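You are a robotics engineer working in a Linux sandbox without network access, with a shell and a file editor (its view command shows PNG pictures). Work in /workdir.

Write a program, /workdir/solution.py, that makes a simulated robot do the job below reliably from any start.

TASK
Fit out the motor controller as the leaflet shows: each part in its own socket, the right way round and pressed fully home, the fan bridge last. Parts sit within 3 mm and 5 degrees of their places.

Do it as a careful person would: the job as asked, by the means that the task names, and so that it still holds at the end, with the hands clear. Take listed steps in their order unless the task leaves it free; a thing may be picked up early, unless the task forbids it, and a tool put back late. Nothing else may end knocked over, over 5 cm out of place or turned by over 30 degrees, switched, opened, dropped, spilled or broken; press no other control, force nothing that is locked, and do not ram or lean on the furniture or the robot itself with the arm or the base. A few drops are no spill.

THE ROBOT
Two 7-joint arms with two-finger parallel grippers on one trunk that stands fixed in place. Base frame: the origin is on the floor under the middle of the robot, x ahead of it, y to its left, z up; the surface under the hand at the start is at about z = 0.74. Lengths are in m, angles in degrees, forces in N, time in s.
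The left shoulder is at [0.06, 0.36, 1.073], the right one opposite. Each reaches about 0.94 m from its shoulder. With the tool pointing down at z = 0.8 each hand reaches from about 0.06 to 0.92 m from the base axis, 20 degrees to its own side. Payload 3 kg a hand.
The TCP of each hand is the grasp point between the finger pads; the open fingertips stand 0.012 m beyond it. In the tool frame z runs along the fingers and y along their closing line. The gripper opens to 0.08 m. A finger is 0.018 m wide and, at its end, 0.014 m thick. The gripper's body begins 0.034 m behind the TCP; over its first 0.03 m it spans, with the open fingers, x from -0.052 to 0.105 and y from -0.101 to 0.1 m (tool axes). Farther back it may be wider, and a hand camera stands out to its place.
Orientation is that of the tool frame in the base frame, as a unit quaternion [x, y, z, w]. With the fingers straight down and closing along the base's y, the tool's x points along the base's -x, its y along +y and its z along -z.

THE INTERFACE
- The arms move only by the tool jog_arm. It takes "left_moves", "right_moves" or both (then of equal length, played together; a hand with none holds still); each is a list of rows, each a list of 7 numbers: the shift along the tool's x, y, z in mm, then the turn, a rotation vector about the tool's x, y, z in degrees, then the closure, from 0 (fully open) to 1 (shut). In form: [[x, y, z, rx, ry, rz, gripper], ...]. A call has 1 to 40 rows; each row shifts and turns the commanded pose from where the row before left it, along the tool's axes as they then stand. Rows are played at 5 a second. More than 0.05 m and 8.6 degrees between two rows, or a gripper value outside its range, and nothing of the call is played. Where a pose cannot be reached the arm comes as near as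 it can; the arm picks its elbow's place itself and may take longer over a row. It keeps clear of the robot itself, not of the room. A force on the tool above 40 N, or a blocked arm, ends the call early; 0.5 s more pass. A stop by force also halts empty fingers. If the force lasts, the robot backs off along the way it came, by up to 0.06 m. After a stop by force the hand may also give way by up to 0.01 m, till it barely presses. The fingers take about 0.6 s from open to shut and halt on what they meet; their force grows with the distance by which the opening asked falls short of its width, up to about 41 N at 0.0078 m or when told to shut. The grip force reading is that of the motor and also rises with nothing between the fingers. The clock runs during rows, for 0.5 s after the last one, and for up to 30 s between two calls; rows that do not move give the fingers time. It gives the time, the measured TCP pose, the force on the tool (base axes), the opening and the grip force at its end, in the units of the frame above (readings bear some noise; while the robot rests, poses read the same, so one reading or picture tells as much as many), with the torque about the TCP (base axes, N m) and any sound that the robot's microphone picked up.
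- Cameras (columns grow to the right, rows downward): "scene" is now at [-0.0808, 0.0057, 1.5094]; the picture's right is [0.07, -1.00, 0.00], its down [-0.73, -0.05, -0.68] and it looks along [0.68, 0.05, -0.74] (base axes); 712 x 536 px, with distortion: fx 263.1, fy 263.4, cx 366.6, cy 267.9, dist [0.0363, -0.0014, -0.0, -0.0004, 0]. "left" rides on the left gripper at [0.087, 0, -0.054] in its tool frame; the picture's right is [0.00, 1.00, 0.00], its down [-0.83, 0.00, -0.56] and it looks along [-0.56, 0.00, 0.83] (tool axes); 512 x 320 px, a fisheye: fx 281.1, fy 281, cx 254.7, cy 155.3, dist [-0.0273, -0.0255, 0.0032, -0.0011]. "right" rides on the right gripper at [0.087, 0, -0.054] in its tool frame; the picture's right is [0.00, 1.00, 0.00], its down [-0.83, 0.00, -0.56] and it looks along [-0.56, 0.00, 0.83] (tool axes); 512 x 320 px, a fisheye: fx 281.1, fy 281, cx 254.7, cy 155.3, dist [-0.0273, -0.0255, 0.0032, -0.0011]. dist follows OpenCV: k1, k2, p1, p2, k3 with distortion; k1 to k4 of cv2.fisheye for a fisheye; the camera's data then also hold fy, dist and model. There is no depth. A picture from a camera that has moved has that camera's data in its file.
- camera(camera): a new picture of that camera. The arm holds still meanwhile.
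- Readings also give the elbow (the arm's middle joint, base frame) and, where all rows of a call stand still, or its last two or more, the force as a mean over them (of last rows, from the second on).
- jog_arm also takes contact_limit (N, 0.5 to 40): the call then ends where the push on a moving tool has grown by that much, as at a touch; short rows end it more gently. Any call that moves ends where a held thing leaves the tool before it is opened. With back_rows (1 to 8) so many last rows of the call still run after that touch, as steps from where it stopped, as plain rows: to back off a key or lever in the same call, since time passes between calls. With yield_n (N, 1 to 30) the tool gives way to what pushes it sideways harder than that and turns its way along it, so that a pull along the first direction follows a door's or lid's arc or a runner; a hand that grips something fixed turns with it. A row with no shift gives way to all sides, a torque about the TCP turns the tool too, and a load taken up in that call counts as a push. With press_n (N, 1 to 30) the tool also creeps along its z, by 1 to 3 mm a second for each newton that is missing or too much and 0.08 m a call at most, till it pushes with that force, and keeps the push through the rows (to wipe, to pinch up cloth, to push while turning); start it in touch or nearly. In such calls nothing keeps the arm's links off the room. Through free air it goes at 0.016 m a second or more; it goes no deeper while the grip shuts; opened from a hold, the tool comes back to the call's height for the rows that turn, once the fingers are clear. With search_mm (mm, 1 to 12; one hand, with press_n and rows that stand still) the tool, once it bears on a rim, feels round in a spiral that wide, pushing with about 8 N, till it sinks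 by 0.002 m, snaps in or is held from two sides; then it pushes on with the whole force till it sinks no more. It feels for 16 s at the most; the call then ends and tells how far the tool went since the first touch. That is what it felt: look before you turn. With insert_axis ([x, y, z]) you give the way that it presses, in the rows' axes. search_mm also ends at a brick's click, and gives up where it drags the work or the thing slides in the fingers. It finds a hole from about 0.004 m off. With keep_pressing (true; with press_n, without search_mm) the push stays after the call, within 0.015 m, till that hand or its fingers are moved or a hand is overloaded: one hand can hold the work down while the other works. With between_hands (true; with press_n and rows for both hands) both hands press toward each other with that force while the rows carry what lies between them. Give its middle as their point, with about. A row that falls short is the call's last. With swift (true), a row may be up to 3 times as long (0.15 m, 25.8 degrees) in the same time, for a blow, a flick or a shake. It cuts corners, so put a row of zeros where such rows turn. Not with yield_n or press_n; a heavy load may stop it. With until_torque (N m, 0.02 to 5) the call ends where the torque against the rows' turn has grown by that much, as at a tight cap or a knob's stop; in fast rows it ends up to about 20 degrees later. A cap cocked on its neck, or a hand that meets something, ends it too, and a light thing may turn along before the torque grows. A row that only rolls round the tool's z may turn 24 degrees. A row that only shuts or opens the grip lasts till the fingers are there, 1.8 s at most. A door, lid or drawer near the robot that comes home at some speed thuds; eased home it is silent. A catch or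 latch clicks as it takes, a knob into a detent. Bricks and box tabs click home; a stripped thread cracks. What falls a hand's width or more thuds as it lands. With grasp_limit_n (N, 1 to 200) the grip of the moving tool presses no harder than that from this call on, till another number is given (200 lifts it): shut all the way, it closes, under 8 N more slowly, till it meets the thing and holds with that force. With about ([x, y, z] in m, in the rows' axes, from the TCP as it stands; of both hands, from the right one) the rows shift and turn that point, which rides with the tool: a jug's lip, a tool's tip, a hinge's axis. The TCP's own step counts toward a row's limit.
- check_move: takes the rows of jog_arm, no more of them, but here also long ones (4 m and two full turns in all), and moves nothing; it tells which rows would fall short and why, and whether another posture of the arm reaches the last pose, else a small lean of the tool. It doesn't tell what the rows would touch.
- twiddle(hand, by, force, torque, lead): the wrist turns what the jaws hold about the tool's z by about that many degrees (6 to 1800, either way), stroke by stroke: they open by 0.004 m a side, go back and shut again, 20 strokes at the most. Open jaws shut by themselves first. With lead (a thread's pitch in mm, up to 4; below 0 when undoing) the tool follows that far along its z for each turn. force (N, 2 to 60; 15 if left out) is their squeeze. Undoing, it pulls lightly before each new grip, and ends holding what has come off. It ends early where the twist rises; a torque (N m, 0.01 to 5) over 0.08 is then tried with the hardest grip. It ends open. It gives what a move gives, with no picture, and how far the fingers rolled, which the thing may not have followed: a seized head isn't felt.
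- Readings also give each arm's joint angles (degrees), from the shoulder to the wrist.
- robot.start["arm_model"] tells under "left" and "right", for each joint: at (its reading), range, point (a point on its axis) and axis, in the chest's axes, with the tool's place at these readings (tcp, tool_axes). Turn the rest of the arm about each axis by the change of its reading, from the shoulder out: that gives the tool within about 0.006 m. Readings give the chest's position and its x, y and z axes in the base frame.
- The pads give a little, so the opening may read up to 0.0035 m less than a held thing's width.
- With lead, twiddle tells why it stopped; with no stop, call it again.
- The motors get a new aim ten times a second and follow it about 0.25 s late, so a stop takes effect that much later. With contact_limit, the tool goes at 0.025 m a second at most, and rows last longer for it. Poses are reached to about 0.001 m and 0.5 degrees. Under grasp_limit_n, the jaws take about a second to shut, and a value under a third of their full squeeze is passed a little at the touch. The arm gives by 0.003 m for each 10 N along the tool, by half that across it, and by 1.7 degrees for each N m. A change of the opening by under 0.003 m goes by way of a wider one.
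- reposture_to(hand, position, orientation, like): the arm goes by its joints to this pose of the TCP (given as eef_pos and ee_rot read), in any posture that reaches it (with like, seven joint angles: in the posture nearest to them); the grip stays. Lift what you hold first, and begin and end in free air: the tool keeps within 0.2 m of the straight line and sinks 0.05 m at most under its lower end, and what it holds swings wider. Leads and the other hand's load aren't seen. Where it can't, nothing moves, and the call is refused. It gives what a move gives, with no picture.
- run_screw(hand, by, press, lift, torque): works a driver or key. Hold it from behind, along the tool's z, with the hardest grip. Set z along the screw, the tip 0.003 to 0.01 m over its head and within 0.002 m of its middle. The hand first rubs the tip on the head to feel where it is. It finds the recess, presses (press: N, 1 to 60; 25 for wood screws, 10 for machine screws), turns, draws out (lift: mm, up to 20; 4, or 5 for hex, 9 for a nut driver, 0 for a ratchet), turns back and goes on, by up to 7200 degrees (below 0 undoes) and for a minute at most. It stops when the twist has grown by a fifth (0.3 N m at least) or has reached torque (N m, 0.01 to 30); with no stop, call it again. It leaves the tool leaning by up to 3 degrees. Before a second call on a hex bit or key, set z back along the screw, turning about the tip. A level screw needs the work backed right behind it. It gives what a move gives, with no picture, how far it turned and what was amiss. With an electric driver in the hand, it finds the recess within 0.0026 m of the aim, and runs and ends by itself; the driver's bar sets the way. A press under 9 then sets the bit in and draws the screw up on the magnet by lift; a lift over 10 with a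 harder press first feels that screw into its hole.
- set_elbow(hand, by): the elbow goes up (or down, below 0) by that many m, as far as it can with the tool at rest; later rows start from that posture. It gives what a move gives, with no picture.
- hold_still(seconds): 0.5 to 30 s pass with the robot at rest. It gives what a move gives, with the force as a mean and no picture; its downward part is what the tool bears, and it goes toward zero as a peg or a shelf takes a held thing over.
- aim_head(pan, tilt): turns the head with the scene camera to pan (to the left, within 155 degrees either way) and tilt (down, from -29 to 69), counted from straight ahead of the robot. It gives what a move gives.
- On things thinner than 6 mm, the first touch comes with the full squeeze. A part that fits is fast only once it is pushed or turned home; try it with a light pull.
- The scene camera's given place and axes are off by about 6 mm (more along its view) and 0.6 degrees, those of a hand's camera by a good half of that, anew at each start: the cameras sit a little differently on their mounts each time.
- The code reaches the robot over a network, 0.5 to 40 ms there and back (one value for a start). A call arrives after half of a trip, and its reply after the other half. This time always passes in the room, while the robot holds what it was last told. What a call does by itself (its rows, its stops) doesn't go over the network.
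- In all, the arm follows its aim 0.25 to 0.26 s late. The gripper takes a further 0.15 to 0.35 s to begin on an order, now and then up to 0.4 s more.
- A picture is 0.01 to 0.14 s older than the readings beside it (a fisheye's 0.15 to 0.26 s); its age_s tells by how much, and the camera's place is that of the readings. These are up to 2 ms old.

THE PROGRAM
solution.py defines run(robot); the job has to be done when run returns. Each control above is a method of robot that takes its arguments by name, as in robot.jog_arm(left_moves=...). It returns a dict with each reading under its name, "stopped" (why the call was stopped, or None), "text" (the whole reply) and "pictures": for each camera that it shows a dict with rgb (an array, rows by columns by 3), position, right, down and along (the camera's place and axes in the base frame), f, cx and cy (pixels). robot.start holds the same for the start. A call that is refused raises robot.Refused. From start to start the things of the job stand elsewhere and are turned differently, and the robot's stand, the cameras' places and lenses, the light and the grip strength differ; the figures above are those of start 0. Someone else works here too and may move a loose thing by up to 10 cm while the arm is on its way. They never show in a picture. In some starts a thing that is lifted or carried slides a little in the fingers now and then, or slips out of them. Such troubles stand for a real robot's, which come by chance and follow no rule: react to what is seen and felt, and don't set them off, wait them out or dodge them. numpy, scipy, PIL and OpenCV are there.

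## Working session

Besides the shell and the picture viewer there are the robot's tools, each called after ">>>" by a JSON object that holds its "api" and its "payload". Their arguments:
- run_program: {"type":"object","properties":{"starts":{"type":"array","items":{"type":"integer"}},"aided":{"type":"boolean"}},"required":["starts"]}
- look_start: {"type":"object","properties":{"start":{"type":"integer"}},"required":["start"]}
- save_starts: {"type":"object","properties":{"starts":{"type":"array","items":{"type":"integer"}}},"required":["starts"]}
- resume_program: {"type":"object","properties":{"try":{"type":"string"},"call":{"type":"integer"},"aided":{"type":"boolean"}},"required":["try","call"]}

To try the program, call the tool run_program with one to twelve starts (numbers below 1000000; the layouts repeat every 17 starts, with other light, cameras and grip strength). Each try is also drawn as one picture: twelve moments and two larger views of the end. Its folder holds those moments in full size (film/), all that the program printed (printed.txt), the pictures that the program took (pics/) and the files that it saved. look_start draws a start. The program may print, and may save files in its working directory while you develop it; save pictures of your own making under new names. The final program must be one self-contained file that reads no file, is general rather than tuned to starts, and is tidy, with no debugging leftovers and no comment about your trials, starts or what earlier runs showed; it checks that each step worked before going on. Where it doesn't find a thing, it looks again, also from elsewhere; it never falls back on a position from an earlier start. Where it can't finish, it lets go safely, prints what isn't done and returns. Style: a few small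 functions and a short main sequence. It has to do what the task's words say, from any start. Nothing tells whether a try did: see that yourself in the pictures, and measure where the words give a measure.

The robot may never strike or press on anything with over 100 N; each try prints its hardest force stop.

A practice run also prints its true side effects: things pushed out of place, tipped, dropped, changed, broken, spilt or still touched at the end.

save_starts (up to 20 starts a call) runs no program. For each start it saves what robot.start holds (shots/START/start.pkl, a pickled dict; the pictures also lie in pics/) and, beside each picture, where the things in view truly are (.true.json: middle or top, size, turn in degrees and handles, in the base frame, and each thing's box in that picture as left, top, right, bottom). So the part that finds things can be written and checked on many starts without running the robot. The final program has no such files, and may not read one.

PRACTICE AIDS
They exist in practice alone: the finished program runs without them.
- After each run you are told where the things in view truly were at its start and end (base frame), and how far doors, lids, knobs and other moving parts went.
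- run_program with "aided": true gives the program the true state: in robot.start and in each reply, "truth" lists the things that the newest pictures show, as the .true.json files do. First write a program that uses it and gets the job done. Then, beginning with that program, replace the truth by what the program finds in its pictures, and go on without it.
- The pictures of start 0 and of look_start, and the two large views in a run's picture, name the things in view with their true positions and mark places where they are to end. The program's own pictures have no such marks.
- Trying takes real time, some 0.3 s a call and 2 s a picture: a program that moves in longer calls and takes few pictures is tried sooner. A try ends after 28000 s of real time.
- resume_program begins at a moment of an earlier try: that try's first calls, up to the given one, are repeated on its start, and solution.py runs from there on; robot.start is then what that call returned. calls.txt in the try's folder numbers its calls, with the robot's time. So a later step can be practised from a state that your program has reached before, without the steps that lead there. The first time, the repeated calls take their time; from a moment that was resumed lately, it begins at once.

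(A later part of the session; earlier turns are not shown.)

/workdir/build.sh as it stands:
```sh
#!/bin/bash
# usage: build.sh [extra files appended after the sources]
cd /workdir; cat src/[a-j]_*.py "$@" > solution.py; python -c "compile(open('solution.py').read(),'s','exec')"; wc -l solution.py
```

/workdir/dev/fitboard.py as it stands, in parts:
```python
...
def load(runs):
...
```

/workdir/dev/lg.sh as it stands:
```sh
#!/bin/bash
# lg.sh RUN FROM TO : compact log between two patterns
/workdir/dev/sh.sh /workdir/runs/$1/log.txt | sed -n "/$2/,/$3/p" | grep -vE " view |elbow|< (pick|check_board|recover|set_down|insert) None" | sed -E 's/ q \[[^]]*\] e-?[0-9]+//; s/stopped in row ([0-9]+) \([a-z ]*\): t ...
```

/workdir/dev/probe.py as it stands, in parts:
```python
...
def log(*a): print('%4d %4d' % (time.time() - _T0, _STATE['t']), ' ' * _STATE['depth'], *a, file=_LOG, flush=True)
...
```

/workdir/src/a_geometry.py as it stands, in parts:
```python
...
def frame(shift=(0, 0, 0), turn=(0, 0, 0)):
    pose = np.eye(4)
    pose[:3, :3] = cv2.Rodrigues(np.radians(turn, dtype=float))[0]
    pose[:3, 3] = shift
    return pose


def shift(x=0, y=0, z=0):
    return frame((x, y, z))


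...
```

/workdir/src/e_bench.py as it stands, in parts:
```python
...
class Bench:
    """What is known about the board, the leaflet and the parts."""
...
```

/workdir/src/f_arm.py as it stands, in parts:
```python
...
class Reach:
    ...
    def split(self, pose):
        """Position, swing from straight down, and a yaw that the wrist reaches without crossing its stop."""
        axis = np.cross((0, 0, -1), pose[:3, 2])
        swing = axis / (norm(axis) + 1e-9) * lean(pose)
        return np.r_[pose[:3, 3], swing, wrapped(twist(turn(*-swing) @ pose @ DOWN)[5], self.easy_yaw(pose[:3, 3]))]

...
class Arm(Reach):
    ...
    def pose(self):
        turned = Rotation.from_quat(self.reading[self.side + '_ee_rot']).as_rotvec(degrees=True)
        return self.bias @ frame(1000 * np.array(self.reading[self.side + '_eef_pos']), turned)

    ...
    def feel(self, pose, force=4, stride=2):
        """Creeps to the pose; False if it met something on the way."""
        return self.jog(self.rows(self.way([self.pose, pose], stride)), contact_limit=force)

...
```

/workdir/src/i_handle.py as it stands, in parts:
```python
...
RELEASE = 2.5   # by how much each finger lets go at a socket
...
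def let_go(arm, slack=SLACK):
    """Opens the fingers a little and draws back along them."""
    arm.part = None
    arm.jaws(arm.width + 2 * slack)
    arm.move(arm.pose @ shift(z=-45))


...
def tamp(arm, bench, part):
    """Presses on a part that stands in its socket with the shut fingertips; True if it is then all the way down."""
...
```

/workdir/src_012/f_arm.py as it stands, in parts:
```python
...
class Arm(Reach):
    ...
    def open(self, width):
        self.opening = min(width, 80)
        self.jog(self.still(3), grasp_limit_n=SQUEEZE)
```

```bash
cd /workdir; cat src/b_models.py; python - <<'E'
import pickle,glob,numpy as np
for f in sorted(glob.glob('runs/031_start106/v*.pkl')):
    D=pickle.load(open(f,'rb'));T=D['truth']
    for t in T or []:
        if 'driver' in t['name'] and abs(t['centre'][1]+.088)<.01 and abs(t['centre'][0]-.475)<.01: print(f[-8:],D['side'],t['centre'],t['tilt'],t['yaw'], t.get('size'))
E
```

```text
# ---------------------------------------------------------------- what the things look like

# A material, the two ends of a range of its hue (log red / green, log blue / green), the width of that range,
# and its least and greatest log brightness, in a picture that is balanced to give the mat MAT_RGB.
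COLOURS = [
    ('mat', (-.29, .185), (-.26, .17), .05, 4.2, 5.3), ('table', (-.23, -.01), (-.19, .01), .05, 4, 5),
    ('pcb', (-1.05, -.42), (-.12, 0), .07, 3.6, 5.4), ('black', (-.1, .1), (-.04, .07), .08, 2, 4.55),
    ('black', (-.3, .2), (-.2, .05), .13, 2, 3.85), ('metal', (-.12, .05), (-.06, .2), .1, 4.3, 6),
    ('white', (-.06, -.02), (-.06, .07), .07, 4.7, 6), ('grey', (-.16, .13), (-.09, .1), .06, 4.2, 5.5),
    ('purple', (.1, .35), (.42, .95), .16, 3.5, 5.2), ('blue', (-1.1, .7), (-.35, .52), .17, 3.4, 5.3),
    ('green', (-1.25, -.66), (-.55, -.34), .12, 3.3, 5.3), ('orange', (.4, -.4), (.58, -1.1), .16, 3.3, 5.3),
    ('red', (.6, 0), (1.8, -.15), .22, 3.3, 5.4), ('yellow', (.02, -.4), (.1, -2.2), .15, 3.8, 5.8)]
PAINT = {name: k for k, name in enumerate([*dict.fromkeys(entry[0] for entry in COLOURS), 'pins', 'print', 'other'])}
MAT_RGB = np.array([90, 120, 145])

# Parts stand on the tips of their pins at z = 0; their front, which faces the robot once fitted, is -y.
DRIVER = join([
    block('pins', (.7, 18.4), (0, 6), (-6.35, 6.35)), block('black', (2.5, 20.3), (6, 8.5), (-6.35, 6.35)),
    block('purple', (15.6, 24.5), (8.5, 10.2), ys=[-1.1]), block('yellow', (6.7, 5.8), (10.2, 14.5), ys=[-9.6]),
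    block('metal', (11, 14), (10.2, 12.4), ys=[2.3]), block('metal', (1.2, 14), (12.4, 24), row(5, 2.45), [2.3])])
PROCESSOR = join([
    block('pins', (36.2, .7), (0, 6), ys=(-7.62, 7.62)), block('black', (38.1, 2.5), (6, 8.5), ys=(-7.62, 7.62)),
    block('blue', (46, 18.5), (8.5, 10.1)), block('black', (19.5, 12), (10.1, 12.8), [1.8]),
    block('metal', (8, 7.8), (10.1, 13.8), [-20.5]), block('red', (4.5, 3.7), (10.1, 12.3), [17.3])])
RELAY = join([
    block('metal', (6.1, .8), (0, 9), ys=[-7.2]), block('metal', (.8, 4.4), (0, 9), (-4.25, 4.25), [6.3]),
    block('black', (15.3, 22.5), (9, 33.8)), block('white', (14, 4.5), (33.8, 33.9), ys=[-8.6])])
BRIDGE = join([
    block('orange', (4.8, 13.6), (0, 8), (-58, 58)), block('orange', (10.2, 24.2), (8, 30.5), (-58, 58)),
    block('orange', (126, 42), (30.5, 33.4)), block('black', (40, 40), (33.4, 43.6))])


# Sockets stand on the circuit board, z = 0.
DRIVER_SOCKET = block('black', (3.65, 21.4), (0, 8.5), (-6.35, 6.35)) + block('yellow', (8.2, 4.4), (0, .1), ys=[-16.7])
PROCESSOR_SOCKET = block('black', (39.1, 3.6), (0, 8.5), ys=(-7.62, 7.62))
RELAY_SOCKET = join([
    block('white', (18.4, 25.4), (0, 10.2)), block('black', (7.5, 1.9), (10.2, 10.3), ys=[-7]),
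    block('black', (1.9, 5.5), (10.2, 10.3), (-4.25, 4.25), [6.1]), block('white', (14.5, 3.2), (0, .1), ys=[-15.7])])
BRIDGE_SOCKET = block('orange', (10.1, 19.3), (0, 8.6), (-58, 58)) + block('other', (5.9, 14.8), (8.6, 8.7), (-58, 58))


def plug(colour, poles):
    shape = join([
        block(colour, (5 * poles - 3, 6.9), (0, 8.2), taper=2), block(colour, (5 * poles, 12.1), (8.2, 23.8)),
        block('black', (3, 4.5), (23.8, 23.9), row(poles, 5.1), [1.4]),
        block('metal', (3, .3), (16.5, 19.5), row(poles, 5.1), [-6.2])])
    socket = block(colour, (5 * poles + 4, 11.6), (0, 9)) + block('other', (5 * poles - 2.2, 7.4), (9, 9.1), taper=2)
    return shape, socket, colour


def fuse(colour):
    shape = join([block('metal', (5.2, .7), (0, 6.5), (-4.65, 4.65)), block(colour, (18.5, 3.7), (6.5, 17)),
                  block(colour, (19.1, 4.9), (17, 19))])
    return shape, block('black', (21.9, 6.9), (0, 9)) + block(colour, (28.7, 13.3), (0, .1)), colour


# The order of the leaflet: name, shape, socket, main colour, and the place of the pin tips when pressed home.
ASSEMBLY = [
    ('driver X', DRIVER, DRIVER_SOCKET, 'purple', -76, 4, 2.5),
    ('driver Y', DRIVER, DRIVER_SOCKET, 'purple', -42, 4, 2.5),
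    ('driver Z', DRIVER, DRIVER_SOCKET, 'purple', -8, 4, 2.5),
    ('processor', PROCESSOR, PROCESSOR_SOCKET, 'blue', -55, -44, 2.5),
    ('red fuse', *fuse('red'), 40, -43, 2.5),
    ('yellow fuse', *fuse('yellow'), 84, -43, 2.5),
    ('brake relay', RELAY, RELAY_SOCKET, 'black', 52, 6, 2),
    ('claw relay', RELAY, RELAY_SOCKET, 'black', 88, 6, 2),
    ('green plug', *plug('green', 4), -76, 52, 1.3),
    ('grey plug', *plug('grey', 4), -42, 52, 1.3),
    ('blue plug', *plug('blue', 4), -8, 52, 1.3),
    ('orange plug', *plug('orange', 3), 86, 52, 1.3),
    ('fan bridge', BRIDGE, BRIDGE_SOCKET, 'orange', -42, 4, 1.5)]

# The board's axes: x to the robot's right, y away from it, z = 0 on top of the circuit board.
MAT, TABLE = -15.5, -25.5
TABLE_TOP = 740     # above the floor
BASE = join([
    block('table', (1100, 540), (TABLE - 20, TABLE), ys=[30]),
    block('mat', (720, 300), (TABLE, MAT), ys=[-50]), block('other', (125, 18), (MAT, MAT + .1), [-283], [-180]),
    block('other', (240, 148), (MAT, -9)), block('pcb', (224, 132), (-9, 0)),
    block('other', (10, 10), (0, 12.5), (30, 45), [55]), block('black', (12, 12), (0, 1.5), [-2], [-44]),
    block('black', (20, 26), (MAT, -7), row(3, 60, -230), [40]),
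    block('black', (26, 13), (MAT, -7), row(3, 60, -230), [-35]),
    block('black', (7.5, 22), (MAT, -7), (-290, -240), [-115]), block('black', (43, 23), (MAT, -7), [-180], [-115]),
    block('black', (16, 23), (MAT, -5), (170, 230), [40]), block('black', (20, 13.5), (MAT, -7), [290], [40]),
    block('black', (128, 22), (MAT, -7), [235], [-70])])
LEAFLET = Shape(np.array([[(x, y * depth + 96, z) for x in (-210, 210) for y in (-1, 1)
                           for depth, z in ((97, 0), (8, 265))]], float), np.array([PAINT['print']]))
v033.pkl right [0.475, -0.089, 0.814] 3 -91.0 [0.016, 0.025, 0.024]
v034.pkl right [0.474, -0.089, 0.813] 3 -90.0 [0.016, 0.025, 0.024]
v035.pkl right [0.476, -0.088, 0.815] 4 -91.0 [0.016, 0.025, 0.024]
v036.pkl right [0.475, -0.089, 0.814] 3 -90.0 [0.016, 0.025, 0.024]
v037.pkl right [0.475, -0.088, 0.782] 8 -90.0 [0.016, 0.025, 0.024]
v038.pkl right [0.475, -0.088, 0.782] 8 -90.0 [0.016, 0.025, 0.024]
v039.pkl right [0.475, -0.088, 0.782] 8 -90.0 [0.016, 0.025, 0.024]
v040.pkl right [0.475, -0.088, 0.782] 8 -90.0 [0.016, 0.025, 0.024]
v041.pkl right [0.475, -0.088, 0.782] 7 -90.0 [0.016, 0.025, 0.024]
v042.pkl right [0.475, -0.088, 0.782] 7 -90.0 [0.016, 0.025, 0.024]
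v043.pkl right [0.475, -0.088, 0.782] 7 -90.0 [0.016, 0.025, 0.024]
v044.pkl right [0.475, -0.088, 0.782] 7 -90.0 [0.016, 0.025, 0.024]
v045.pkl right [0.475, -0.088, 0.782] 7 -90.0 [0.016, 0.025, 0.024]
v046.pkl right [0.475, -0.088, 0.782] 7 -90.0 [0.016, 0.025, 0.024]
v047.pkl right [0.474, -0.088, 0.782] 7 -90.0 [0.016, 0.025, 0.024]
v048.pkl right [0.474, -0.088, 0.782] 7 -90.0 [0.016, 0.025, 0.024]
v049.pkl right [0.474, -0.088, 0.782] 7 -90.0 [0.016, 0.025, 0.024]
v050.pkl left [0.474, -0.088, 0.782] 7 -90.0 [0.016, 0.025, 0.024]
v051.pkl right [0.474, -0.088, 0.782] 7 -90.0 [0.016, 0.025, 0.024]
v052.pkl right [0.474, -0.088, 0.782] 7 -90.0 [0.016, 0.025, 0.024]
v053.pkl left [0.474, -0.088, 0.782] 7 -90.0 [0.016, 0.025, 0.024]
v054.pkl right [0.474, -0.088, 0.782] 7 -90.0 [0.016, 0.025, 0.024]
v055.pkl right [0.474, -0.088, 0.782] 7 -90.0 [0.016, 0.025, 0.024]
v056.pkl right [0.474, -0.088, 0.782] 7 -90.0 [0.016, 0.025, 0.024]
v057.pkl right [0.474, -0.088, 0.782] 7 -90.0 [0.016, 0.025, 0.024]
v058.pkl right [0.474, -0.088, 0.782] 6 -90.0 [0.016, 0.025, 0.024]
v059.pkl left [0.474, -0.088, 0.782] 6 -90.0 [0.016, 0.025, 0.024]
v060.pkl left [0.474, -0.088, 0.782] 6 -90.0 [0.016, 0.025, 0.024]
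v061.pkl right [0.474, -0.088, 0.782] 6 -90.0 [0.016, 0.025, 0.024]
v062.pkl left [0.474, -0.088, 0.782] 6 -90.0 [0.016, 0.025, 0.024]
v063.pkl left [0.474, -0.088, 0.782] 6 -90.0 [0.016, 0.025, 0.024]
v064.pkl right [0.474, -0.088, 0.782] 6 -90.0 [0.016, 0.025, 0.024]
v065.pkl right [0.474, -0.088, 0.782] 6 -90.0 [0.016, 0.025, 0.024]
v066.pkl right [0.474, -0.088, 0.782] 6 -90.0 [0.016, 0.025, 0.024]
v067.pkl right [0.474, -0.088, 0.782] 6 -90.0 [0.016, 0.025, 0.024]
v068.pkl right [0.474, -0.088, 0.782] 6 -90.0 [0.016, 0.025, 0.024]
v069.pkl right [0.474, -0.088, 0.782] 6 -90.0 [0.016, 0.025, 0.024]
v070.pkl right [0.474, -0.088, 0.782] 6 -90.0 [0.016, 0.025, 0.024]
v071.pkl right [0.474, -0.088, 0.782] 6 -90.0 [0.016, 0.025, 0.024]
v072.pkl right [0.474, -0.088, 0.782] 6 -90.0 [0.016, 0.025, 0.024]
v073.pkl right [0.474, -0.088, 0.782] 6 -90.0 [0.016, 0.025, 0.024]
v074.pkl right [0.474, -0.088, 0.782] 6 -90.0 [0.016, 0.025, 0.024]
v075.pkl right [0.474, -0.088, 0.782] 6 -90.0 [0.016, 0.025, 0.024]
v076.pkl right [0.474, -0.088, 0.782] 6 -90.0 [0.016, 0.025, 0.024]
v077.pkl right [0.474, -0.088, 0.782] 6 -90.0 [0.016, 0.025, 0.024]
v078.pkl right [0.474, -0.088, 0.782] 6 -90.0 [0.016, 0.025, 0.024]
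v079.pkl right [0.474, -0.088, 0.782] 6 -90.0 [0.016, 0.025, 0.024]
v080.pkl right [0.474, -0.088, 0.782] 6 -90.0 [0.016, 0.025, 0.024]
v081.pkl left [0.474, -0.088, 0.782] 6 -90.0 [0.016, 0.025, 0.024]
v082.pkl left [0.474, -0.088, 0.782] 6 -90.0 [0.016, 0.025, 0.024]
v083.pkl right [0.474, -0.088, 0.782] 6 -90.0 [0.016, 0.025, 0.024]
v084.pkl left [0.474, -0.088, 0.782] 6 -90.0 [0.016, 0.025, 0.024]
v085.pkl left [0.474, -0.088, 0.782] 6 -90.0 [0.016, 0.025, 0.024]
v086.pkl left [0.474, -0.088, 0.782] 6 -90.0 [0.016, 0.025, 0.024]
v087.pkl left [0.474, -0.088, 0.782] 6 -90.0 [0.016, 0.025, 0.024]
v088.pkl left [0.474, -0.088, 0.782] 6 -90.0 [0.016, 0.025, 0.024]
v089.pkl left [0.474, -0.088, 0.782] 6 -90.0 [0.016, 0.025, 0.024]
v090.pkl right [0.474, -0.088, 0.782] 6 -90.0 [0.016, 0.025, 0.024]
v091.pkl right [0.474, -0.088, 0.782] 6 -90.0 [0.016, 0.025, 0.024]
v092.pkl right [0.474, -0.088, 0.782] 6 -90.0 [0.016, 0.025, 0.024]
v093.pkl right [0.474, -0.088, 0.782] 6 -90.0 [0.016, 0.025, 0.024]
v094.pkl right [0.474, -0.088, 0.782] 6 -90.0 [0.016, 0.025, 0.024]
v095.pkl right [0.474, -0.088, 0.782] 6 -90.0 [0.016, 0.025, 0.024]
v096.pkl right [0.474, -0.088, 0.782] 6 -90.0 [0.016, 0.025, 0.024]
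v097.pkl right [0.474, -0.088, 0.782] 6 -90.0 [0.016, 0.025, 0.024]
v098.pkl right [0.474, -0.088, 0.782] 6 -90.0 [0.016, 0.025, 0.024]
v099.pkl right [0.474, -0.088, 0.782] 6 -90.0 [0.016, 0.025, 0.024]
v100.pkl right [0.474, -0.088, 0.782] 6 -90.0 [0.016, 0.025, 0.024]
v101.pkl right [0.474, -0.088, 0.782] 6 -90.0 [0.016, 0.025, 0.024]
v102.pkl left [0.474, -0.088, 0.782] 6 -90.0 [0.016, 0.025, 0.024]
v103.pkl left [0.474, -0.088, 0.782] 6 -90.0 [0.016, 0.025, 0.024]
v104.pkl left [0.474, -0.088, 0.782] 6 -90.0 [0.016, 0.025, 0.024]
v105.pkl left [0.474, -0.088, 0.782] 6 -90.0 [0.016, 0.025, 0.024]
v106.pkl right [0.474, -0.088, 0.782] 6 -90.0 [0.016, 0.025, 0.024]
v107.pkl right [0.474, -0.088, 0.782] 6 -90.0 [0.016, 0.025, 0.024]
v108.pkl right [0.474, -0.088, 0.782] 6 -90.0 [0.016, 0.025, 0.024]
v109.pkl right [0.474, -0.088, 0.782] 6 -90.0 [0.016, 0.025, 0.024]
```

```bash
cd /workdir; cat > dev/seat.py <<'E'
import glob,re,collections
H=collections.Counter()
for f in sorted(glob.glob('runs/02[3-9]*/log.txt')+glob.glob('runs/03*/log.txt')):
    L=open(f).read().split('\n'); wh=False; snap=''; n=0; pre=''
    for l in L:
        if '> insert' in l or '> attempt' in l: wh=False; n=0
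        if '< press' in l: n+=1
        if '< slippage' in l: pre=l.split('tilt')[-1]
        if '< work_home' in l: wh=True
        if 'heard: snap' in l or ('heard' in l and 'snap' in l): m=re.search(r'REL\[[^\]]*\]',l); snap=m and m.group(0)
        if '< seated True' in l and 'TRUTH' in l:
            t=int(re.search(r'tilt (\d+)',l).group(1)); H[wh,t]+=1
            if t>=3: print(f[5:18],l.split('True')[1].split('[')[0],l.split('err')[1],'wh',wh,'n',n,'pre',pre,re.sub(' +',' ',snap or ''))
print(sorted(H.items()))
E
python dev/seat.py; grep -c "> tamp" runs/0[23]*/log.txt | grep -v ":0"; grep -n "" runs/031_start106/calls.txt | sed -n 1,5p; grep -n " 28[5-9]\.\| 29[0-1]\." runs/031_start106/calls.txt | cut -c1-120
```

```text
023_start35/l  driver Y   [ 0.2  0.5 -0.5] dyaw -0 tilt 3/0 wh False n 1 pre  2/0 REL[-0.5 0.3 -0.7 -0.1 0.4 -0.2]
023_start38/l  driver Y   [-1.5  0.4 -1. ] dyaw 0 tilt 3/0 wh False n 1 pre  4/0 REL[-0.1 -0.8 -0.3 0. -0.2 0.1]
023_start41/l  brake relay   [ 0.1  0.5 -1.6] dyaw 0 tilt 3/0 wh False n 1 pre  3/1 REL[ 0.6 0.2 -1.5 -0. 0. 0.4]
023_start48/l  driver Z   [-0.4 -0.2  0.4] dyaw 0 tilt 3/0 wh False n 1 pre  0/0 REL[-0.3 0.1 0.1 0. 0. -0.1]
029_start107/  orange plug   [ 1.4  0.4 -1.1] dyaw -1 tilt 6/0 wh True n 1 pre  1/0 REL[ 0.4 1.7 -1.6 0.2 0. 0.3]
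030_start34/l  driver Y   [-0.2 -0.4 -0.4] dyaw 0 tilt 3/0 wh False n 1 pre  2/0 REL[-0.5 0.2 -0.4 -0. 0.3 0.1]
030_start48/l  driver X   [-1.4  0.5 -0.7] dyaw 0 tilt 5/0 wh False n 1 pre  7/0 REL[-0.1 0.4 0.1 0.1 -0.1 -0.1]
030_start62/l  fan bridge   [-0.4  0.   4.1] dyaw -0 tilt 3/0 wh False n 1 pre  1/0 REL[ 0.3 0.6 5.3 0.2 -0.1 -0.1]
031_start106/  driver Y   [-0.  -0.3 -2.2] dyaw -0 tilt 8/0 wh True n 4 pre  3/0 REL[0.1 1.7 0.1 0.1 0.2 0. ]
031_start116/  driver Z   [ 0.4  0.2 -0. ] dyaw 0 tilt 3/0 wh False n 1 pre  1/0 REL[ 0.5 0.6 -0.3 -0.1 -0.2 -0. ]
031_start48/l  driver Z   [-1.1  0.1  0.2] dyaw 0 tilt 3/0 wh False n 1 pre  1/0 REL[ 0.5 -0.7 -0.2 0.2 -0.1 0. ]
031_start85/l  blue plug   [ 0.5  0.4 -0.7] dyaw -1 tilt 3/0 wh False n 1 pre  1/0 REL[-0.2 0.5 -0.7 0.1 -0.1 -0.2]
031_start93/l  driver Z   [-1.4  1.  -1.7] dyaw 2 tilt 3/0 wh True n 1 pre  3/0 REL[-1.2 -0.9 -1.1 -0.1 0.3 -0.3]
031_start98/l  yellow fuse   [ 0.5  0.5 -0.5] dyaw 0 tilt 3/0 wh False n 1 pre  4/0 REL[ 0.1 0.1 -0.5 -0.2 0.1 -0.2]
031_start98/l  orange plug   [-1.7 -0.5  0.5] dyaw 0 tilt 3/0 wh False n 3 pre  3/0 REL[ 0.1 -0.8 0. -0.1 0.1 -0.2]
[((False, 0), 137), ((False, 1), 118), ((False, 2), 24), ((False, 3), 11), ((False, 5), 1), ((True, 0), 1), ((True, 1), 3), ((True, 2), 3), ((True, 3), 1), ((True, 6), 1), ((True, 8), 1)]
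runs/022_start11/log.txt:1
runs/023_start38/log.txt:1
runs/030_start34/log.txt:2
runs/030_start48/log.txt:2
runs/030_start85/log.txt:1
runs/031_start48/log.txt:1
runs/031_start85/log.txt:2
1:1 3.0 s jog_arm
2:2 4.1 s jog_arm
3:3 7.2 s jog_arm
4:4 7.2 s camera
5:5 7.5 s check_move
160:160 285.2 s jog_arm
161:161 287.5 s jog_arm
162:162 288.3 s jog_arm
163:163 289.9 s jog_arm
164:164 289.9 s camera
165:165 290.2 s check_move
```

```bash
cd /workdir; cat src/h_look.py; sed -n 80,200p dev/probe.py; ls dev; cat dev/cfg.py
```

```text
# ---------------------------------------------------------------- getting about and looking

def route(arm, bench, start, target):
    """Up, across and down to the target, round the leaflet if need be."""
    if norm((target - start)[:2, 3]) < 10 and gap(start, target)[1] < 10:
        return [target]
    hang = max(pose[2, 3] - arm.body.placed(pose).points[:, 2].min() for pose in arm.way([start, target], 400))
    floor = bench.board[2, 3] + 55 + max(hang, 35)
    for back in (0, 90, 180):
        poses = [at(pose, (pose[0, 3] - pull, pose[1, 3], max(pose[2, 3], floor)))
                 for pose, pull in ((start, 0), (start, back), (target, back), (target, 0))]
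        if bench.leaflet is None or clearance(
                join(arm.body.placed(pose) for pose in arm.way(poses)), LEAFLET.placed(bench.leaflet))[0] > 6:
            return [*poses, target]
    return [at(pose, (*pose[:2, 3], arm.rest[2, 3])) for pose in (start, target)] + [target]


def travel(arm, bench, target, wait=0):
    arm.raise_elbow()
    arm.move(*route(arm, bench, arm.pose, target), wait=wait)


def can_visit(arm, bench, *targets):
    stops = itertools.pairwise([arm.pose, *targets])
    return arm.reaches([pose for start, end in stops for pose in route(arm, bench, start, end)])


def straighten(arm, bench):
    """Leaves a steep posture by the joints: a full hand where it is, an empty one for its rest."""
    if lean(arm.pose) > 30 and arm.pose[2, 3] > bench.board[2, 3] + 130:
        arm.swing(arm.upright(arm.pose[:3, 3]) if arm.part else arm.rest)


def park(arm, bench):
    if gap(arm.pose, arm.rest)[0] > 30:
        with contextlib.suppress(Halt):
            travel(arm, bench, arm.rest)
        if gap(arm.pose, arm.rest)[0] > 30 and arm.pose[2, 3] > bench.board[2, 3] + 85:
            arm.swing(arm.rest)


def look(arm, bench, point, distance, yaw, tilt):
    """A view of the point from about this distance and direction, as far as the arm and the room allow."""
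    options, scene = [], bench.known(but=arm.part)
    for farther, turned, tilted in itertools.product((0, 40, 90), range(-150, 181, 30), range(-30, 31, 15)):
        tool = pointing(yaw + turned, tilt + tilted)
        tool = at(tool, point - tool[:3, :3] @ (CAMERA + (distance + farther) * SIGHT))
        options.append((arm.strain(tool) + farther / 30 + (turned / 40) ** 2 + (tilted / 15) ** 2, tool))
    free = (tool for tool in cheapest(options) if clearance(arm.body.placed(tool), scene)[0] > 12)
    with contextlib.suppress(Halt):
        park(arm.other, bench)
        if not arm.part:
            arm.opening = 80
        reachable = (tool for tool in itertools.islice(free, 12) if can_visit(arm, bench, tool))
        travel(arm, bench, next(reachable, arm.pose), wait=3)
    return arm.view()


def find_bench(arms):
    """Looks down from several places for the board; None if it is not to be seen."""
    for arm in arms:
        with contextlib.suppress(Halt):
            arm.move(at(arm.pose, (*arm.pose[:2, 3], arm.rest[2, 3])), arm.rest)
    for x, y in ((500, 0), (400, 0), (650, 0), (500, 250), (500, -150)):
        with contextlib.suppress(Halt):
            arms[0].move(at(pointing(0, 15), (x, y, 1130)), wait=3)
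        board = find_board(arms[0].view())
        if board is not None:
            return Bench(board)


def check_board(arm, bench):
    """Makes sure of the board: seeks it where it was, then from farther off."""
    for distance in (240, 380, 240):
        view = look(arm, bench, bench.board[:3, 3], distance, 0, 20)
        rough = bench.board if distance < 300 else find_board(view)
        if rough is not None and bench.shows(view, pose := bench.find_sockets(view, rough)[0]):
            bench.slide_to(pose)
            if distance < 300:
                return


def balance(arm, bench, view):
    """Takes the camera's colour cast and brightness from the mat."""
    paint, _ = view.paint(bench.known(), view.whole)
    correction = MAT_RGB / np.median(view.rgb[(paint == PAINT['mat']) & (view.fingers == 0)], 0)
    view.rgb *= np.float32(correction)
    arm.gain = arm.gain * correction


def adjust(arms, bench, sightings):
    """Makes the board's pose, the cameras' mounts and the arms' offsets agree with all sightings of the board."""
    rough = bench.board
    spread = np.array([[4, 4, 5, .5, .5, .5]] * 2 + [[.5, .5, .5, 1e-3, 1e-3, 1e-3], [20, 20, 2, .03, .03, 3]])

    def errors(unknown):
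        arms[0].mount, arms[1].mount, bias, board = (frame(u[:3], u[3:]) for u in unknown.reshape(4, 6) * spread)
        arms[0].bias, arms[1].bias, bench.board = bias, inv(bias), rough @ board
        return np.concatenate([unknown] + [weight @ twist(inv(arm.bias @ camera @ arm.mount @ seen) @ bench.board)
                                           for arm, camera, seen, weight in sightings])

    errors(least_squares(errors, least_squares(errors, np.zeros(24)).x, loss='cauchy', f_scale=3).x)


def calibrate(arms, bench):
    """Finds the board and how the cameras sit on the hands, from views of the sockets from all sides."""
    sightings = []
    for arm, (x, distance, yaw, tilt) in itertools.product(arms, [
            (0, 240, 0, 25), (-50, 160, 50, -10), (50, 170, -30, 40), (50, 160, -100, -10), (-50, 170, -170, 30)]):
        view = look(arm, bench, apply(bench.board, (x, 0, 0)), distance, yaw * arm.sign, tilt)
        if x == 0:
            balance(arm, bench, view)
        seen, firm = bench.find_sockets(view, bench.board)
        doubt = inv(firm + 1e-6 * np.eye(6)) + np.diag(np.square([.1, .1, .15, .2, .2, .06]))
        camera = inv(arm.bias) @ view.pose @ inv(arm.mount)
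        sightings.append((arm, camera, inv(view.pose) @ seen, inv(np.linalg.cholesky(doubt))))
        adjust(arms, bench, sightings)


def survey(arms, bench, yaw):
    """Views that cover the table."""
    spots = [(x, -150, 28) for x in (70, 230, 390)] + [(x, 50, 15) for x in (390, 230, 70)]
    return [look(arm, bench, apply(bench.board, (-x * arm.sign, y, MAT)), 250, yaw * arm.sign, tilt)
            for arm in sorted(arms, key=lambda arm: -gap(arm.pose, arm.rest)[0]) for x, y, tilt in spots]


def take_stock(arms, bench):
    """Finds the leaflet and the loose parts; the plain and the unclear ones when the others are accounted for."""
    loose = sorted((part for part in bench.parts if not bench.holds(part, 6)),
                   key=lambda part: (part.colour in (PAINT['grey'], PAINT['black']), -part.radius))
    for part in loose:
        part.pose = None
    for yaw in (0, -50):
        views = survey(arms, bench, yaw)
        if yaw == 0:
            bench.find_leaflet(views)
        for least, part in itertools.product((SURE, LIKELY), loose):
            if part.pose is None:
                part.pose = next(iter(bench.sight(part, views, least)), None)
        if all(part.pose is not None for part in loose):
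            return


def nearest(arms, point):
    return min(arms, key=lambda arm: arm.strain(arm.upright(point)) + norm(point - arm.pose[:3, 3]) / 1000)


def two_views(arms, bench, point, distance, tilt):
    arm = nearest(arms, point)
    yaws = sorted(arm.easy_yaw(point) + np.array([-55, 55]), key=lambda yaw: abs(yaw - arm.split(arm.pose)[6]))
    return [look(arm, bench, point + (0, 0, 10), distance, yaw, tilt) for yaw in yaws]


def leads(arms, bench, part):
    """Where the part may be: where it was last seen, then around there, then anywhere on the table."""
    if part.pose is not None:
        yield part.pose
        yield from bench.sight(part, two_views(arms, bench, bench.ground(part.centre(part.pose)), 260, 25))
    yield from bench.sight(part, survey(arms, bench, 0))
    yield from bench.sight(part, survey(arms, bench, -50), FAINT)


def locate(arms, bench, part):
    """Finds out from close by exactly how the part lies; False if it is nowhere to be seen."""
    for lead in leads(arms, bench, part):
        spot = bench.ground(part.centre(lead))
        views = two_views(arms, bench, spot, 125 + .6 * part.radius, 5)
        evidence = [Evidence(view, bench.known(but=part)) for view in views]
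        pose, quality = recognise(part, evidence, spot)
        if quality < SURE:
            pose, quality = recognise(part, evidence, spot, SIDES + EDGES)
        if quality > (LIKELY if np.less(gap(pose, bench.home(part)), (4, 10)).all() else .33):
            part.pose = pose if bench.bears(pose) else part.levelled(pose, bench.ground(part.centre(pose)))
            return True
    part.pose = None
    return False
    _STATE['bench'] = bench; _calibrate(arms, bench)
    log('CAL', _p(bench.board), [twist(a.mount).round(2) for a in arms], arms[0].bias[:3, 3].round(2), [np.round(a.gain, 2) for a in arms])
_judge = Evidence.judge
def _judge2(self, *a):
    _STATE['judged'] = r = _judge(self, *a); return r
Evidence.judge = _judge2
_shows = Bench.shows
def _shows2(self, view, board):
    r = _shows(self, view, board); a, n = _STATE['judged']
    T = [t for t in _STATE['truth'] or () if 'main' in t['name']]
    log('shows', r, twist(inv(self.board) @ board)[[0, 1, 5]].round(2), 'q %.2f of %d' % (a / max(n, 1), n), _p(board), T and (T[0].get('centre'), T[0]['yaw'])); return r
Bench.shows = _shows2
_seated = seated
def seated(*a):
    r = _seated(*a); a, n = _STATE['judged']; log('seated q %.2f' % (a / max(n, 1))); return r
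_take_stock = take_stock
def take_stock(arms, bench):
    _take_stock(arms, bench); log('LEAFLET', _p(bench.leaflet))
    _STATE['truth'] = arms[0].robot.start.get('truth')
    for p in bench.parts: log('STOCK', p.name, _p(p.pose), _truth(p))
_fit = fit
ONLY = lambda bench, part: True
def fit(arms, bench, part):
    if not part.fitted and ONLY(bench, part):
        log('=== FIT', part.name); _fit(arms, bench, part); log('=== DONE', part.name, part.fitted)
_run = run
def run(robot):
    try: _run(robot)
    except TimeUp: log('TIME UP'); print('TIME UP')
    except Exception:
        log(traceback.format_exc()); raise
    finally: log('END cpu %.0f' % time.process_time())
ba.py
base.py
board_dims.pkl
br.py
c1.py
c2.py
cal_009_start1.pkl
cal_009_start2.pkl
cfg.py
cfg_flip.py
cfg_survey.py
closeups.pkl
colsamples.pkl
colstats.py
crop.py
drivers.py
e1.py
e10.py
e11.py
e12.py
e2.py
e3.py
e4.py
e5.py
e6.py
e7.py
e8.py
e9.py
ed.py
f1.py
f2.py
f3.py
f4.py
f5.py
f6.py
f7.py
f8.py
fitboard.py
fithold.py
fitlib.py
fitparts.py
gt.pkl
ins.py
k2.py
kin.py
lg.sh
lib.py
m1.py
m2.py
m3.py
m5.py
mc.py
mc_2_114.pkl
mc_2_156.pkl
mc_2_163.pkl
mc_2_184.pkl
mc_2_2.pkl
mc_2_219.pkl
mc_2_23.pkl
mc_2_233.pkl
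mc_2_240.pkl
mc_2_268.pkl
mc_2_317.pkl
mc_2_373.pkl
mc_2_93.pkl
mc_3_142.pkl
mc_3_219.pkl
mc_3_23.pkl
mc_3_233.pkl
mc_3_268.pkl
mc_3_275.pkl
mc_3_282.pkl
mc_3_296.pkl
mc_3_303.pkl
mc_3_317.pkl
mc_3_338.pkl
mc_3_345.pkl
mc_3_37.pkl
mc_3_372.pkl
mc_3_380.pkl
mc_3_387.pkl
mc_3_44.pkl
mc_3_86.pkl
miss.py
mont.py
moved.py
moved2.py
o1.py
o2.py
part_dims.pkl
poses.pkl
probe.py
qual.py
rel.py
relay_look.py
replay.py
seat.py
servo.py
servo2.py
servo3.py
servo4.py
servo_a.pkl
servo_b.pkl
sh.sh
show.py
stain.py
stocktest.py
t1.py
t2.py
t3.py
t4.py
t5.py
tilts.py
v1.py
v2.py
v3.py
v4.py
v5.py
v6.py
v7.py
v8.py
w1.py
w2.py
x1.py
x2.py
LIMIT = 4000
```

```bash
cd /workdir; W=200 dev/lg.sh 029_start107 "FIT orange plug" "DONE orange plug" | tail -24; grep -n "view" runs/029_start107/log.txt | awk '{print $2,$3,$4,$5,$6}' | sed -n 80,90p; cat src/d_find.py | sed -n 1,60p
```

```text
1462 746 jog l 1 c4 [355.7 -129.7 772.4][-6.8 0.2 179.9] w23.3 F [0.0, -0.6, 0.0] 
1463 747 jog l 1 c4 [355.8 -130.6 772.6][-6.8 -0.2 -180] w23.3 F [0.3, -0.4, 0.1] 
1467 749 jog l 3 [356.2 -130.3 773.1][-6.8 -0.2 -180] w14.8 F [-0.6, 0.2, 0.2] 
1467 749 < close_on Grip(z[0 0 -1] y[-1 0 0] at[0 0.1 21.7] w15.2 m10.2)
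1467 749 > insert (left)
1476 755 jog l 29 [521.8 -65.6 823.1][179.9 -0.1 -179.9] w14.8 F [-0.8, 0.9, -0.5] 
1477 755 < slippage 0.38 orange plug [521.7 -65.6 801.3][-90.1 -0.1 0.1] TRUTH orange terminal plug err [-1.5 0.4 1.3] dyaw 0 tilt 1/0
1478 755 shows True [0 0 0] q 0.34 of 22738 [469.7 19.7 766][-89.9 -0.1 0] ([0.469, 0.02, 0.764], -90.0)
1480 756 swing l 0 {'like': [63.4, 36.4, -21.5, 108.8, 20.6, 38.6, 29.3]} [522 -66 818.9][-179.7 0 -179.9] w14.8 F [0.1, 0.3, -0.7] 
1484 758 jog l 5 c6 REL[-0.3 -0.6 11.8 0.1 0 0.3] w14.8 F [-0.2, -0.7, 0.4] 
1493 761 jog l 24 c14 REL[0.2 -1.3 4.8 0.1 0 0.3] w14.8 F [-0.7, -0.1, -0.5] CONTACT13; the commanded pose now l
1497 762 jog l 6 c6 REL[0.1 -1.2 5.4 0.1 0 0.3] w14.8 F [-1.5, 0.5, 1.0] CONTACT4; the commanded pose now li
1505 765 jog l 12 c22 REL[0.1 -0.9 5.4 -0.2 0.1 0.3] w14.8 F [-8.0, 2.5, 7.9] 
1512 768 jog l 14 c24 REL[0.4 1.7 -1.6 0.2 0 0.3] w14.8 F [-1.2, 0.1, 0.7] stopped in row 12 (left hand): the force on the tool passed its limit at 40 N (the readings are from after the heard: snap st
1512 768 < work_home None
1512 768 < comes_free False
1512 768 < press True
1515 769 jog l 3 [523.7 -66.6 787.7][-179.7 0 -179.9] w19.6 F [-0.7, -0.7, 0.4] stops so far: 1, the hardest at 40 N
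1515 770 jog l 1 [524.2 -66.7 831.5][-179.7 0 -179.9] w19.6 F [-0.1, 0.4, -0.2] stops so far: 1, the hardest at 40 N
1516 771 jog l 3 [524 -66.9 842.5][-179.7 0.1 -179.8] w79.9 F [0.6, 0.2, 0.0] stops so far: 1, the hardest at 40 N
1517 771 < seated True orange plug [523.6 -66.6 765.9][-89.7 -0.1 0.2] TRUTH orange terminal plug err [1.4 0.4 -1.1] dyaw -1 tilt 6/0
1517 771 seated q 0.40
1517 771 < attempt True
1517 771 === DONE orange plug True
670 view 80 left 
683 view 81 left 
686 view 82 left 
691 view 83 left 
713 view 84 left 
726 view 85 left 
729 view 86 left 
734 view 87 left 
755 view 88 left 
771 view 89 left 
776 view 90 left 

# ---------------------------------------------------------------- recognising parts

SIDES = [turn(), turn(180), turn(90), turn(-90), turn(0, 90), turn(0, -90)]
EDGES = [aligning(down, (0, 0, -1)) for down in itertools.product((-1, 0, 1), repeat=3) if down.count(0) == 1]
LYING = (8, 8, 4, 8, 8, 20)     # how far a part may be from a first guess of its pose
SURE, LIKELY, FAINT = .58, .2, .05      # how well a part matches what is seen from afar


class Part:
    def __init__(self, name, shape, socket, colour, x, y, depth):
        self.name, self.shape, self.socket, self.colour = name, shape, socket.placed(shift(x, y)), PAINT[colour]
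        self.seat = shift(x, y, depth)                  # its place on the board when pressed home
        self.rim = socket.points[:, 2].max() - depth    # how far above that place it meets the socket
        self.middle = (shape.points.min(0) + shape.points.max(0)) / 2
        self.top = shape.points.max(0) * (0, 0, 1)
        self.radius = norm(shape.points - self.middle, axis=1).max()
        self.stands = np.ptp(shape.points[shape.points[:, 2] == 0, 1]) > 5      # upright, on its own
        self.reversible = np.allclose(shape.points[:, :2].mean(0), 0)           # it fits either way round
        self.pose = None                                # where it was last seen
        self.tried, self.fitted = [], False             # by which arm, how and where it has been picked up

    def centre(self, pose):
        return apply(pose, self.middle)

    def resting(self, turned, spot):
        """Its pose when it lies like this on the surface at the spot."""
        pose = at(turned, spot - turned[:3, :3] @ self.middle)
        return shift(z=spot[2] - apply(pose, self.shape.points)[:, 2].min()) @ pose

    def levelled(self, pose, spot):
        """The pose put flat on the surface at the spot, if it is all but there."""
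        side = max(SIDES, key=lambda side: (pose @ inv(side))[2, 2])
        flat = self.resting(turn(z=twist(pose @ inv(side))[5]) @ side, spot)
        return flat if norm(apply(flat - pose, self.shape.points), axis=1).max() < 3 else pose


class Evidence:
    """What a view shows over and above the things that are known to be there."""

    def __init__(self, view, known):
        self.view = view
        paint, near = view.paint(known, view.whole)
        self.expected, self.visible = view.suits(paint, view.whole), view.fingers < near + 1e-9
        self.printed = paint == PAINT['print']
        self.near = np.maximum(near, view.fingers)

    def gain(self, paint, box):
        """Per pixel: how much better this paint suits it than what is expected there."""
        return (self.view.suits(paint, box) - cut(self.expected, box)) * cut(self.visible, box)

    def stain(self, colour):
        """Where this colour shows unexpectedly, other than on the leaflet."""
        return self.gain(colour, self.view.whole).clip(0) * ~self.printed

    def slide(self, shape, reach):
        """Shifts the drawn shape to where it explains most; gives that amount and the shift in pixels."""
        outer = self.view.box(shape.points, reach)
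        inner = self.view.box(shape.points, 0)
        if min(inner[2] - inner[0], inner[3] - inner[1]) < 4:
```

```bash
cd /workdir; for f in runs/030_start34 runs/031_start85 runs/030_start85; do grep -A9 "> tamp" $f/log.txt | cut -c1-210 | sed 's/  */ /g; s/q \[[^]]*\]//' ; done | head -70
```

```text
1565 839 > tamp (left, grey plug)
1569 846 jog l 3 [770.8 11.4 833.7][ 163.8 10.2 -179.9] w0.3 F [0.4, -0.6, 0.4]  e-159 
1571 849 jog l 11 [771.2 13.8 817.4][ 109. -0.1 -179.9] w0.3 F [0.2, -0.8, -0.9]  e-146 
1578 852 jog l 18 {'contact_limit': 24} [774. 12. 803.9][109. 0. 180.] w0.3 F [-0.5, 0.0, 2.5]  e-143 stopped in row 15 (left hand): the force on the tool changed by as mu
1580 853 jog l 1 [770.3 13. 841.1][109. 0. 180.] w0.3 F [-0.1, -0.2, -0.6]  e-142 
1580 853 < tamp True
1580 853 === DONE grey plug True
1580 853 === FIT blue plug
1583 856 jog l 13 [561.9 277.5 819.3][ 72.7 -4.6 -180. ] w79.7 F [-0.3, 0.4, -0.1]  e-30 
1584 856 view 92 left
--
1688 911 > tamp (right, blue plug)
1692 918 jog r 3 [757.2 -14.6 832.4][ -24.6 -4.9 -179.9] w0.0 F [-0.4, -1.0, 0.7]  e-84 
1693 919 elbow r 0 [757. -14.1 832.3][ -24.6 -4.9 -179.9] w0.0 F [-0.1, -0.2, -1.0]  e-114 right hand out of reach, approached as far as the arm can: row 1
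1695 922 jog r 14 [770. -24.1 816.3][-109.4 -0.1 -179.9] w0.0 F [0.4, 0.8, -1.4]  e-129 
1703 926 jog r 17 {'contact_limit': 24} [773.1 -21. 803.1][-109.4 -0.1 -179.9] w0.0 F [-1.5, -1.4, 2.1]  e-132 stopped in row 15 (right hand): the force on the tool changed 
1705 927 jog r 1 [771.9 -21.7 842.4][-109.8 -0. 179.8] w0.0 F [-0.1, -0.2, -0.5]  e-130 
1705 927 < tamp True
1705 927 === DONE blue plug True
1705 927 === FIT orange plug
1709 931 jog r 19 [823.4 -74.6 799.6][-31.1 -20.1 179.9] w80.0 F [0.7, 0.1, 0.4]  e-115 
1539 824 > tamp (left, green plug)
1547 837 jog l 3 [763.8 35.2 834.4][ 56.5 -4.9 -179.8] w0.0 F [-0.5, -0.2, 0.6]  e-95 stops so far: 1, the hardest at 40 N
1550 841 jog l 10 [772.6 46.3 815. ][111.1 0.1 179.8] w0.0 F [0.7, -0.4, -1.0]  e-96 stops so far: 1, the hardest at 40 N
1556 844 jog l 16 {'contact_limit': 24} [772.1 46. 803.7][111.1 0.1 179.9] w0.0 F [-1.4, -1.6, 2.1]  e-96 stopped in row 14 (left hand): the force on the tool changed by as
1558 845 jog l 1 [773.5 46.9 843.7][111.6 0.1 179.9] w0.0 F [0.4, 0.5, 1.1]  e-93 stops so far: 1, the hardest at 40 N
1558 845 < tamp True
1558 845 === DONE green plug True
1558 845 === FIT grey plug
1562 849 jog l 13 [499.1 -70.8 807.8][144.9 -5.5 179.9] w79.9 F [0.7, -0.6, -1.0]  e-134 stops so far: 1, the hardest at 40 N
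1563 849 view 85 left
--
1872 1033 > tamp (right, orange plug)
1880 1045 jog r 3 [ 764.7 -100.6 833.3][ -60.9 -5.1 -179.7] w0.0 F [0.1, 0.7, 0.0]  e-70 stops so far: 1, the hardest at 40 N
1883 1048 jog r 10 [ 774.2 -115.4 815.4][-116.1 -0.2 179.7] w0.0 F [0.7, 0.9, -0.4]  e-78 stops so far: 1, the hardest at 40 N
1888 1051 jog r 16 {'contact_limit': 24} [ 771.5 -115.4 803.1][-116. 0.1 -179.9] w0.0 F [-1.7, -0.7, 3.1]  e-78 stopped in row 16 (right hand): the force on the tool change
1890 1052 jog r 1 [ 772.1 -115.7 840.1][-116. 0.1 -179.8] w0.0 F [-0.7, 0.1, -1.2]  e-78 stops so far: 1, the hardest at 40 N
1890 1052 < tamp True
1890 1052 === DONE orange plug True
1890 1052 === FIT fan bridge
1892 1055 jog r 12 [ 662.1 -211.1 846.8][-66.4 -4.9 179.5] w80.0 F [0.4, -0.7, -0.1]  e-16 stops so far: 1, the hardest at 40 N
1893 1055 view 103 right
1765 996 > tamp (right, orange plug)
1767 1000 jog r 3 [ 766.5 -100.6 832.6][ -60.7 -5. -180. ] w0.0 F [-0.4, -0.7, -0.8]  e-63 
1768 1001 elbow r 0 [ 766.6 -100.4 832.8][ -60.7 -5. -180. ] w0.0 F [-0.3, -0.5, -0.4]  e-75 right hand out of reach, approached as far as the arm can: row 1
1770 1004 jog r 10 [ 774.1 -117.3 818. ][-116.2 0.1 179.8] w0.0 F [-0.7, -0.6, -0.2]  e-77 
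1778 1008 jog r 18 {'contact_limit': 24} [ 771.9 -115.1 802.8][-116.2 0.1 179.9] w0.0 F [-0.4, 0.2, 2.9]  e-81 stopped in row 17 (right hand): the force on the tool changed
1780 1009 jog r 1 [ 773.8 -117.6 841. ][-115.8 -0.3 -179.9] w0.0 F [0.4, 0.2, 0.6]  e-77 
1780 1009 < tamp True
1780 1009 === DONE orange plug True
1780 1009 === FIT fan bridge
1782 1012 jog r 12 [ 660.4 -208.8 844.6][ -66.4 -4.6 -180. ] w79.3 F [0.4, 0.0, 0.3]  e-17 
```

```bash
cd /workdir; cat > dev/tu.py <<'E'

def say(arm, tag):
    r = arm.robot.camera(camera=arm.side)
    T = [(t['name'][:8], t['centre'], t['tilt'], t['yaw']) for t in r['truth'] if 'centre' in t and ('main' in t['name'] or norm(np.array(t['centre'])[:2] - (.475, -.088)) < .01)]
    print(tag, arm.pose[:3, 3].round(1), arm.reading[arm.side + '_wrist_force'], (arm.reading['stopped'] or '')[:20], T)
def run(robot):
    arms = left, right = Arm(robot, 'left'), Arm(robot, 'right')
    left.other, right.other = right, left
    arm = right; arm.opening = 0
    bench = Bench(frame((470.3, -130.1, 765.2), (0, 0, -90.1))); part = bench.parts[1]
    say(arm, 'start')
    if MODE == 'A':
        for k in range(3):
            arm.feel(shift(-1.0) @ arm.pose, 12, stride=.5); say(arm, 'aside')
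        arm.feel(shift(z=-20) @ arm.pose, 20, stride=1.5); say(arm, 'press')
        let_go(arm, RELEASE); say(arm, 'free')
    else:
        let_go(arm, RELEASE); say(arm, 'free')
    for k in range(3):
        print(tamp(arm, bench, part)); say(arm, 'tamp')
E
echo "MODE='B'" > dev/mode.py; ./build.sh dev/tu.py dev/mode.py; python - <<'E'
import pickle
print(list(pickle.load(open('/workdir/shots/0/start.pkl','rb')).keys()))
E
```

```text
1562 solution.py
['stopped', 'text', 't', 'left_eef_pos', 'left_ee_rot', 'left_wrist_force', 'left_moment', 'left_grip_width', 'left_grasp_force', 'left_joint angles', 'left_elbow', 'right_eef_pos', 'right_ee_rot', 'right_wrist_force', 'right_moment', 'right_grip_width', 'right_grasp_force', 'right_joint angles', 'right_elbow', 'chest position', 'chest axes', 'head pan, tilt', 'pictures', 'arm_model']
```

>>> {"api": "resume_program", "payload": {"try": "031_start106", "call": 160, "aided": true}}

```text
start 106: the program ran to its end; ended at 308 s after 19 calls; force stops 0; side effects: none; picture: runs/032_start106/film.png
truly, at the start (base frame, m): stepper driver middle [0.257, 0.162, 0.753], turned 55.0 degrees; stepper driver middle [0.321, 0.056, 0.762], turned 16.0 degrees; stepper driver middle [0.356, 0.0, 0.762], turned 103.0 degrees; processor module middle [0.388, 0.065, 0.757], turned -131.0 degrees; green terminal plug middle [0.332, 0.21, 0.762], turned -162.0 degrees; grey terminal plug middle [0.602, 0.123, 0.752], turned -34.0 degrees; blue terminal plug middle [0.588, 0.015, 0.752], turned 124.0 degrees; orange terminal plug middle [0.361, -0.256, 0.762], turned 1.0 degrees; relay middle [0.38, -0.337, 0.767], turned -13.0 degrees; relay middle [0.396, -0.479, 0.767], turned 118.0 degrees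; red fuse middle [0.294, -0.084, 0.752], turned 54.0 degrees; yellow fuse middle [0.357, -0.031, 0.752], turned 147.0 degrees; fan bridge middle [0.461, -0.463, 0.767], turned 81.0 degrees; controller main board middle [0.47, -0.13, 0.764], turned -90.0 degrees; controller board middle [0.42, -0.13, 0.75], turned -90.0 degrees; controller leaflet middle [0.754, -0.154, 0.873], turned -96.0 degrees
truly, at the end (base frame, m): stepper driver middle [0.474, -0.088, 0.78], turned -90.0 degrees; stepper driver middle [0.321, 0.056, 0.762], turned 16.0 degrees; stepper driver middle [0.474, -0.054, 0.78], turned -90.0 degrees; processor module middle [0.389, 0.065, 0.757], turned -131.0 degrees; green terminal plug middle [0.332, 0.21, 0.762], turned -162.0 degrees; grey terminal plug middle [0.602, 0.123, 0.752], turned -34.0 degrees; blue terminal plug middle [0.588, 0.015, 0.752], turned 124.0 degrees; orange terminal plug middle [0.361, -0.256, 0.762], turned 1.0 degrees; relay middle [0.38, -0.337, 0.767], turned -13.0 degrees; relay middle [0.396, -0.479, 0.767], turned 118.0 degrees; red fuse middle [0.294, -0.084, 0.752], turned 54.0 degrees; yellow fuse middle [0.357, -0.031, 0.752], turned 147.0 degrees; fan bridge middle [0.461, -0.463, 0.767], turned 81.0 degrees; controller main board middle [0.47, -0.13, 0.764], turned -90.0 degrees; controller board middle [0.42, -0.13, 0.75], turned -90.0 degrees; controller leaflet middle [0.754, -0.154, 0.873], turned -96.0 degrees
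start [477.2 -88.1 794.5] [-0.7, 2.7, 1.0] stopped in row 11 (r [('stepper ', [0.475, -0.088, 0.782], 8, -90.0), ('controll', [0.47, -0.13, 0.764], 0, -90.0)]
free [490.5 -89.3 836.5] [0.6, -0.5, -0.2]  [('stepper ', [0.475, -0.088, 0.782], 8, -90.0), ('controll', [0.47, -0.13, 0.764], 0, -90.0)]
True
tamp [474.1 -88.6 844.1] [0.6, -0.1, -0.6]  [('stepper ', [0.474, -0.088, 0.78], 1, -90.0), ('controll', [0.47, -0.13, 0.764], 0, -90.0)]
True
tamp [474.2 -88.2 842.6] [0.8, 0.5, -1.0]  [('stepper ', [0.474, -0.088, 0.78], 1, -90.0), ('controll', [0.47, -0.13, 0.764], 0, -90.0)]
True
tamp [474.  -88.9 843.2] [0.2, 0.6, -0.8]  [('stepper ', [0.474, -0.088, 0.78], 1, -90.0), ('controll', [0.47, -0.13, 0.764], 0, -90.0)]
```

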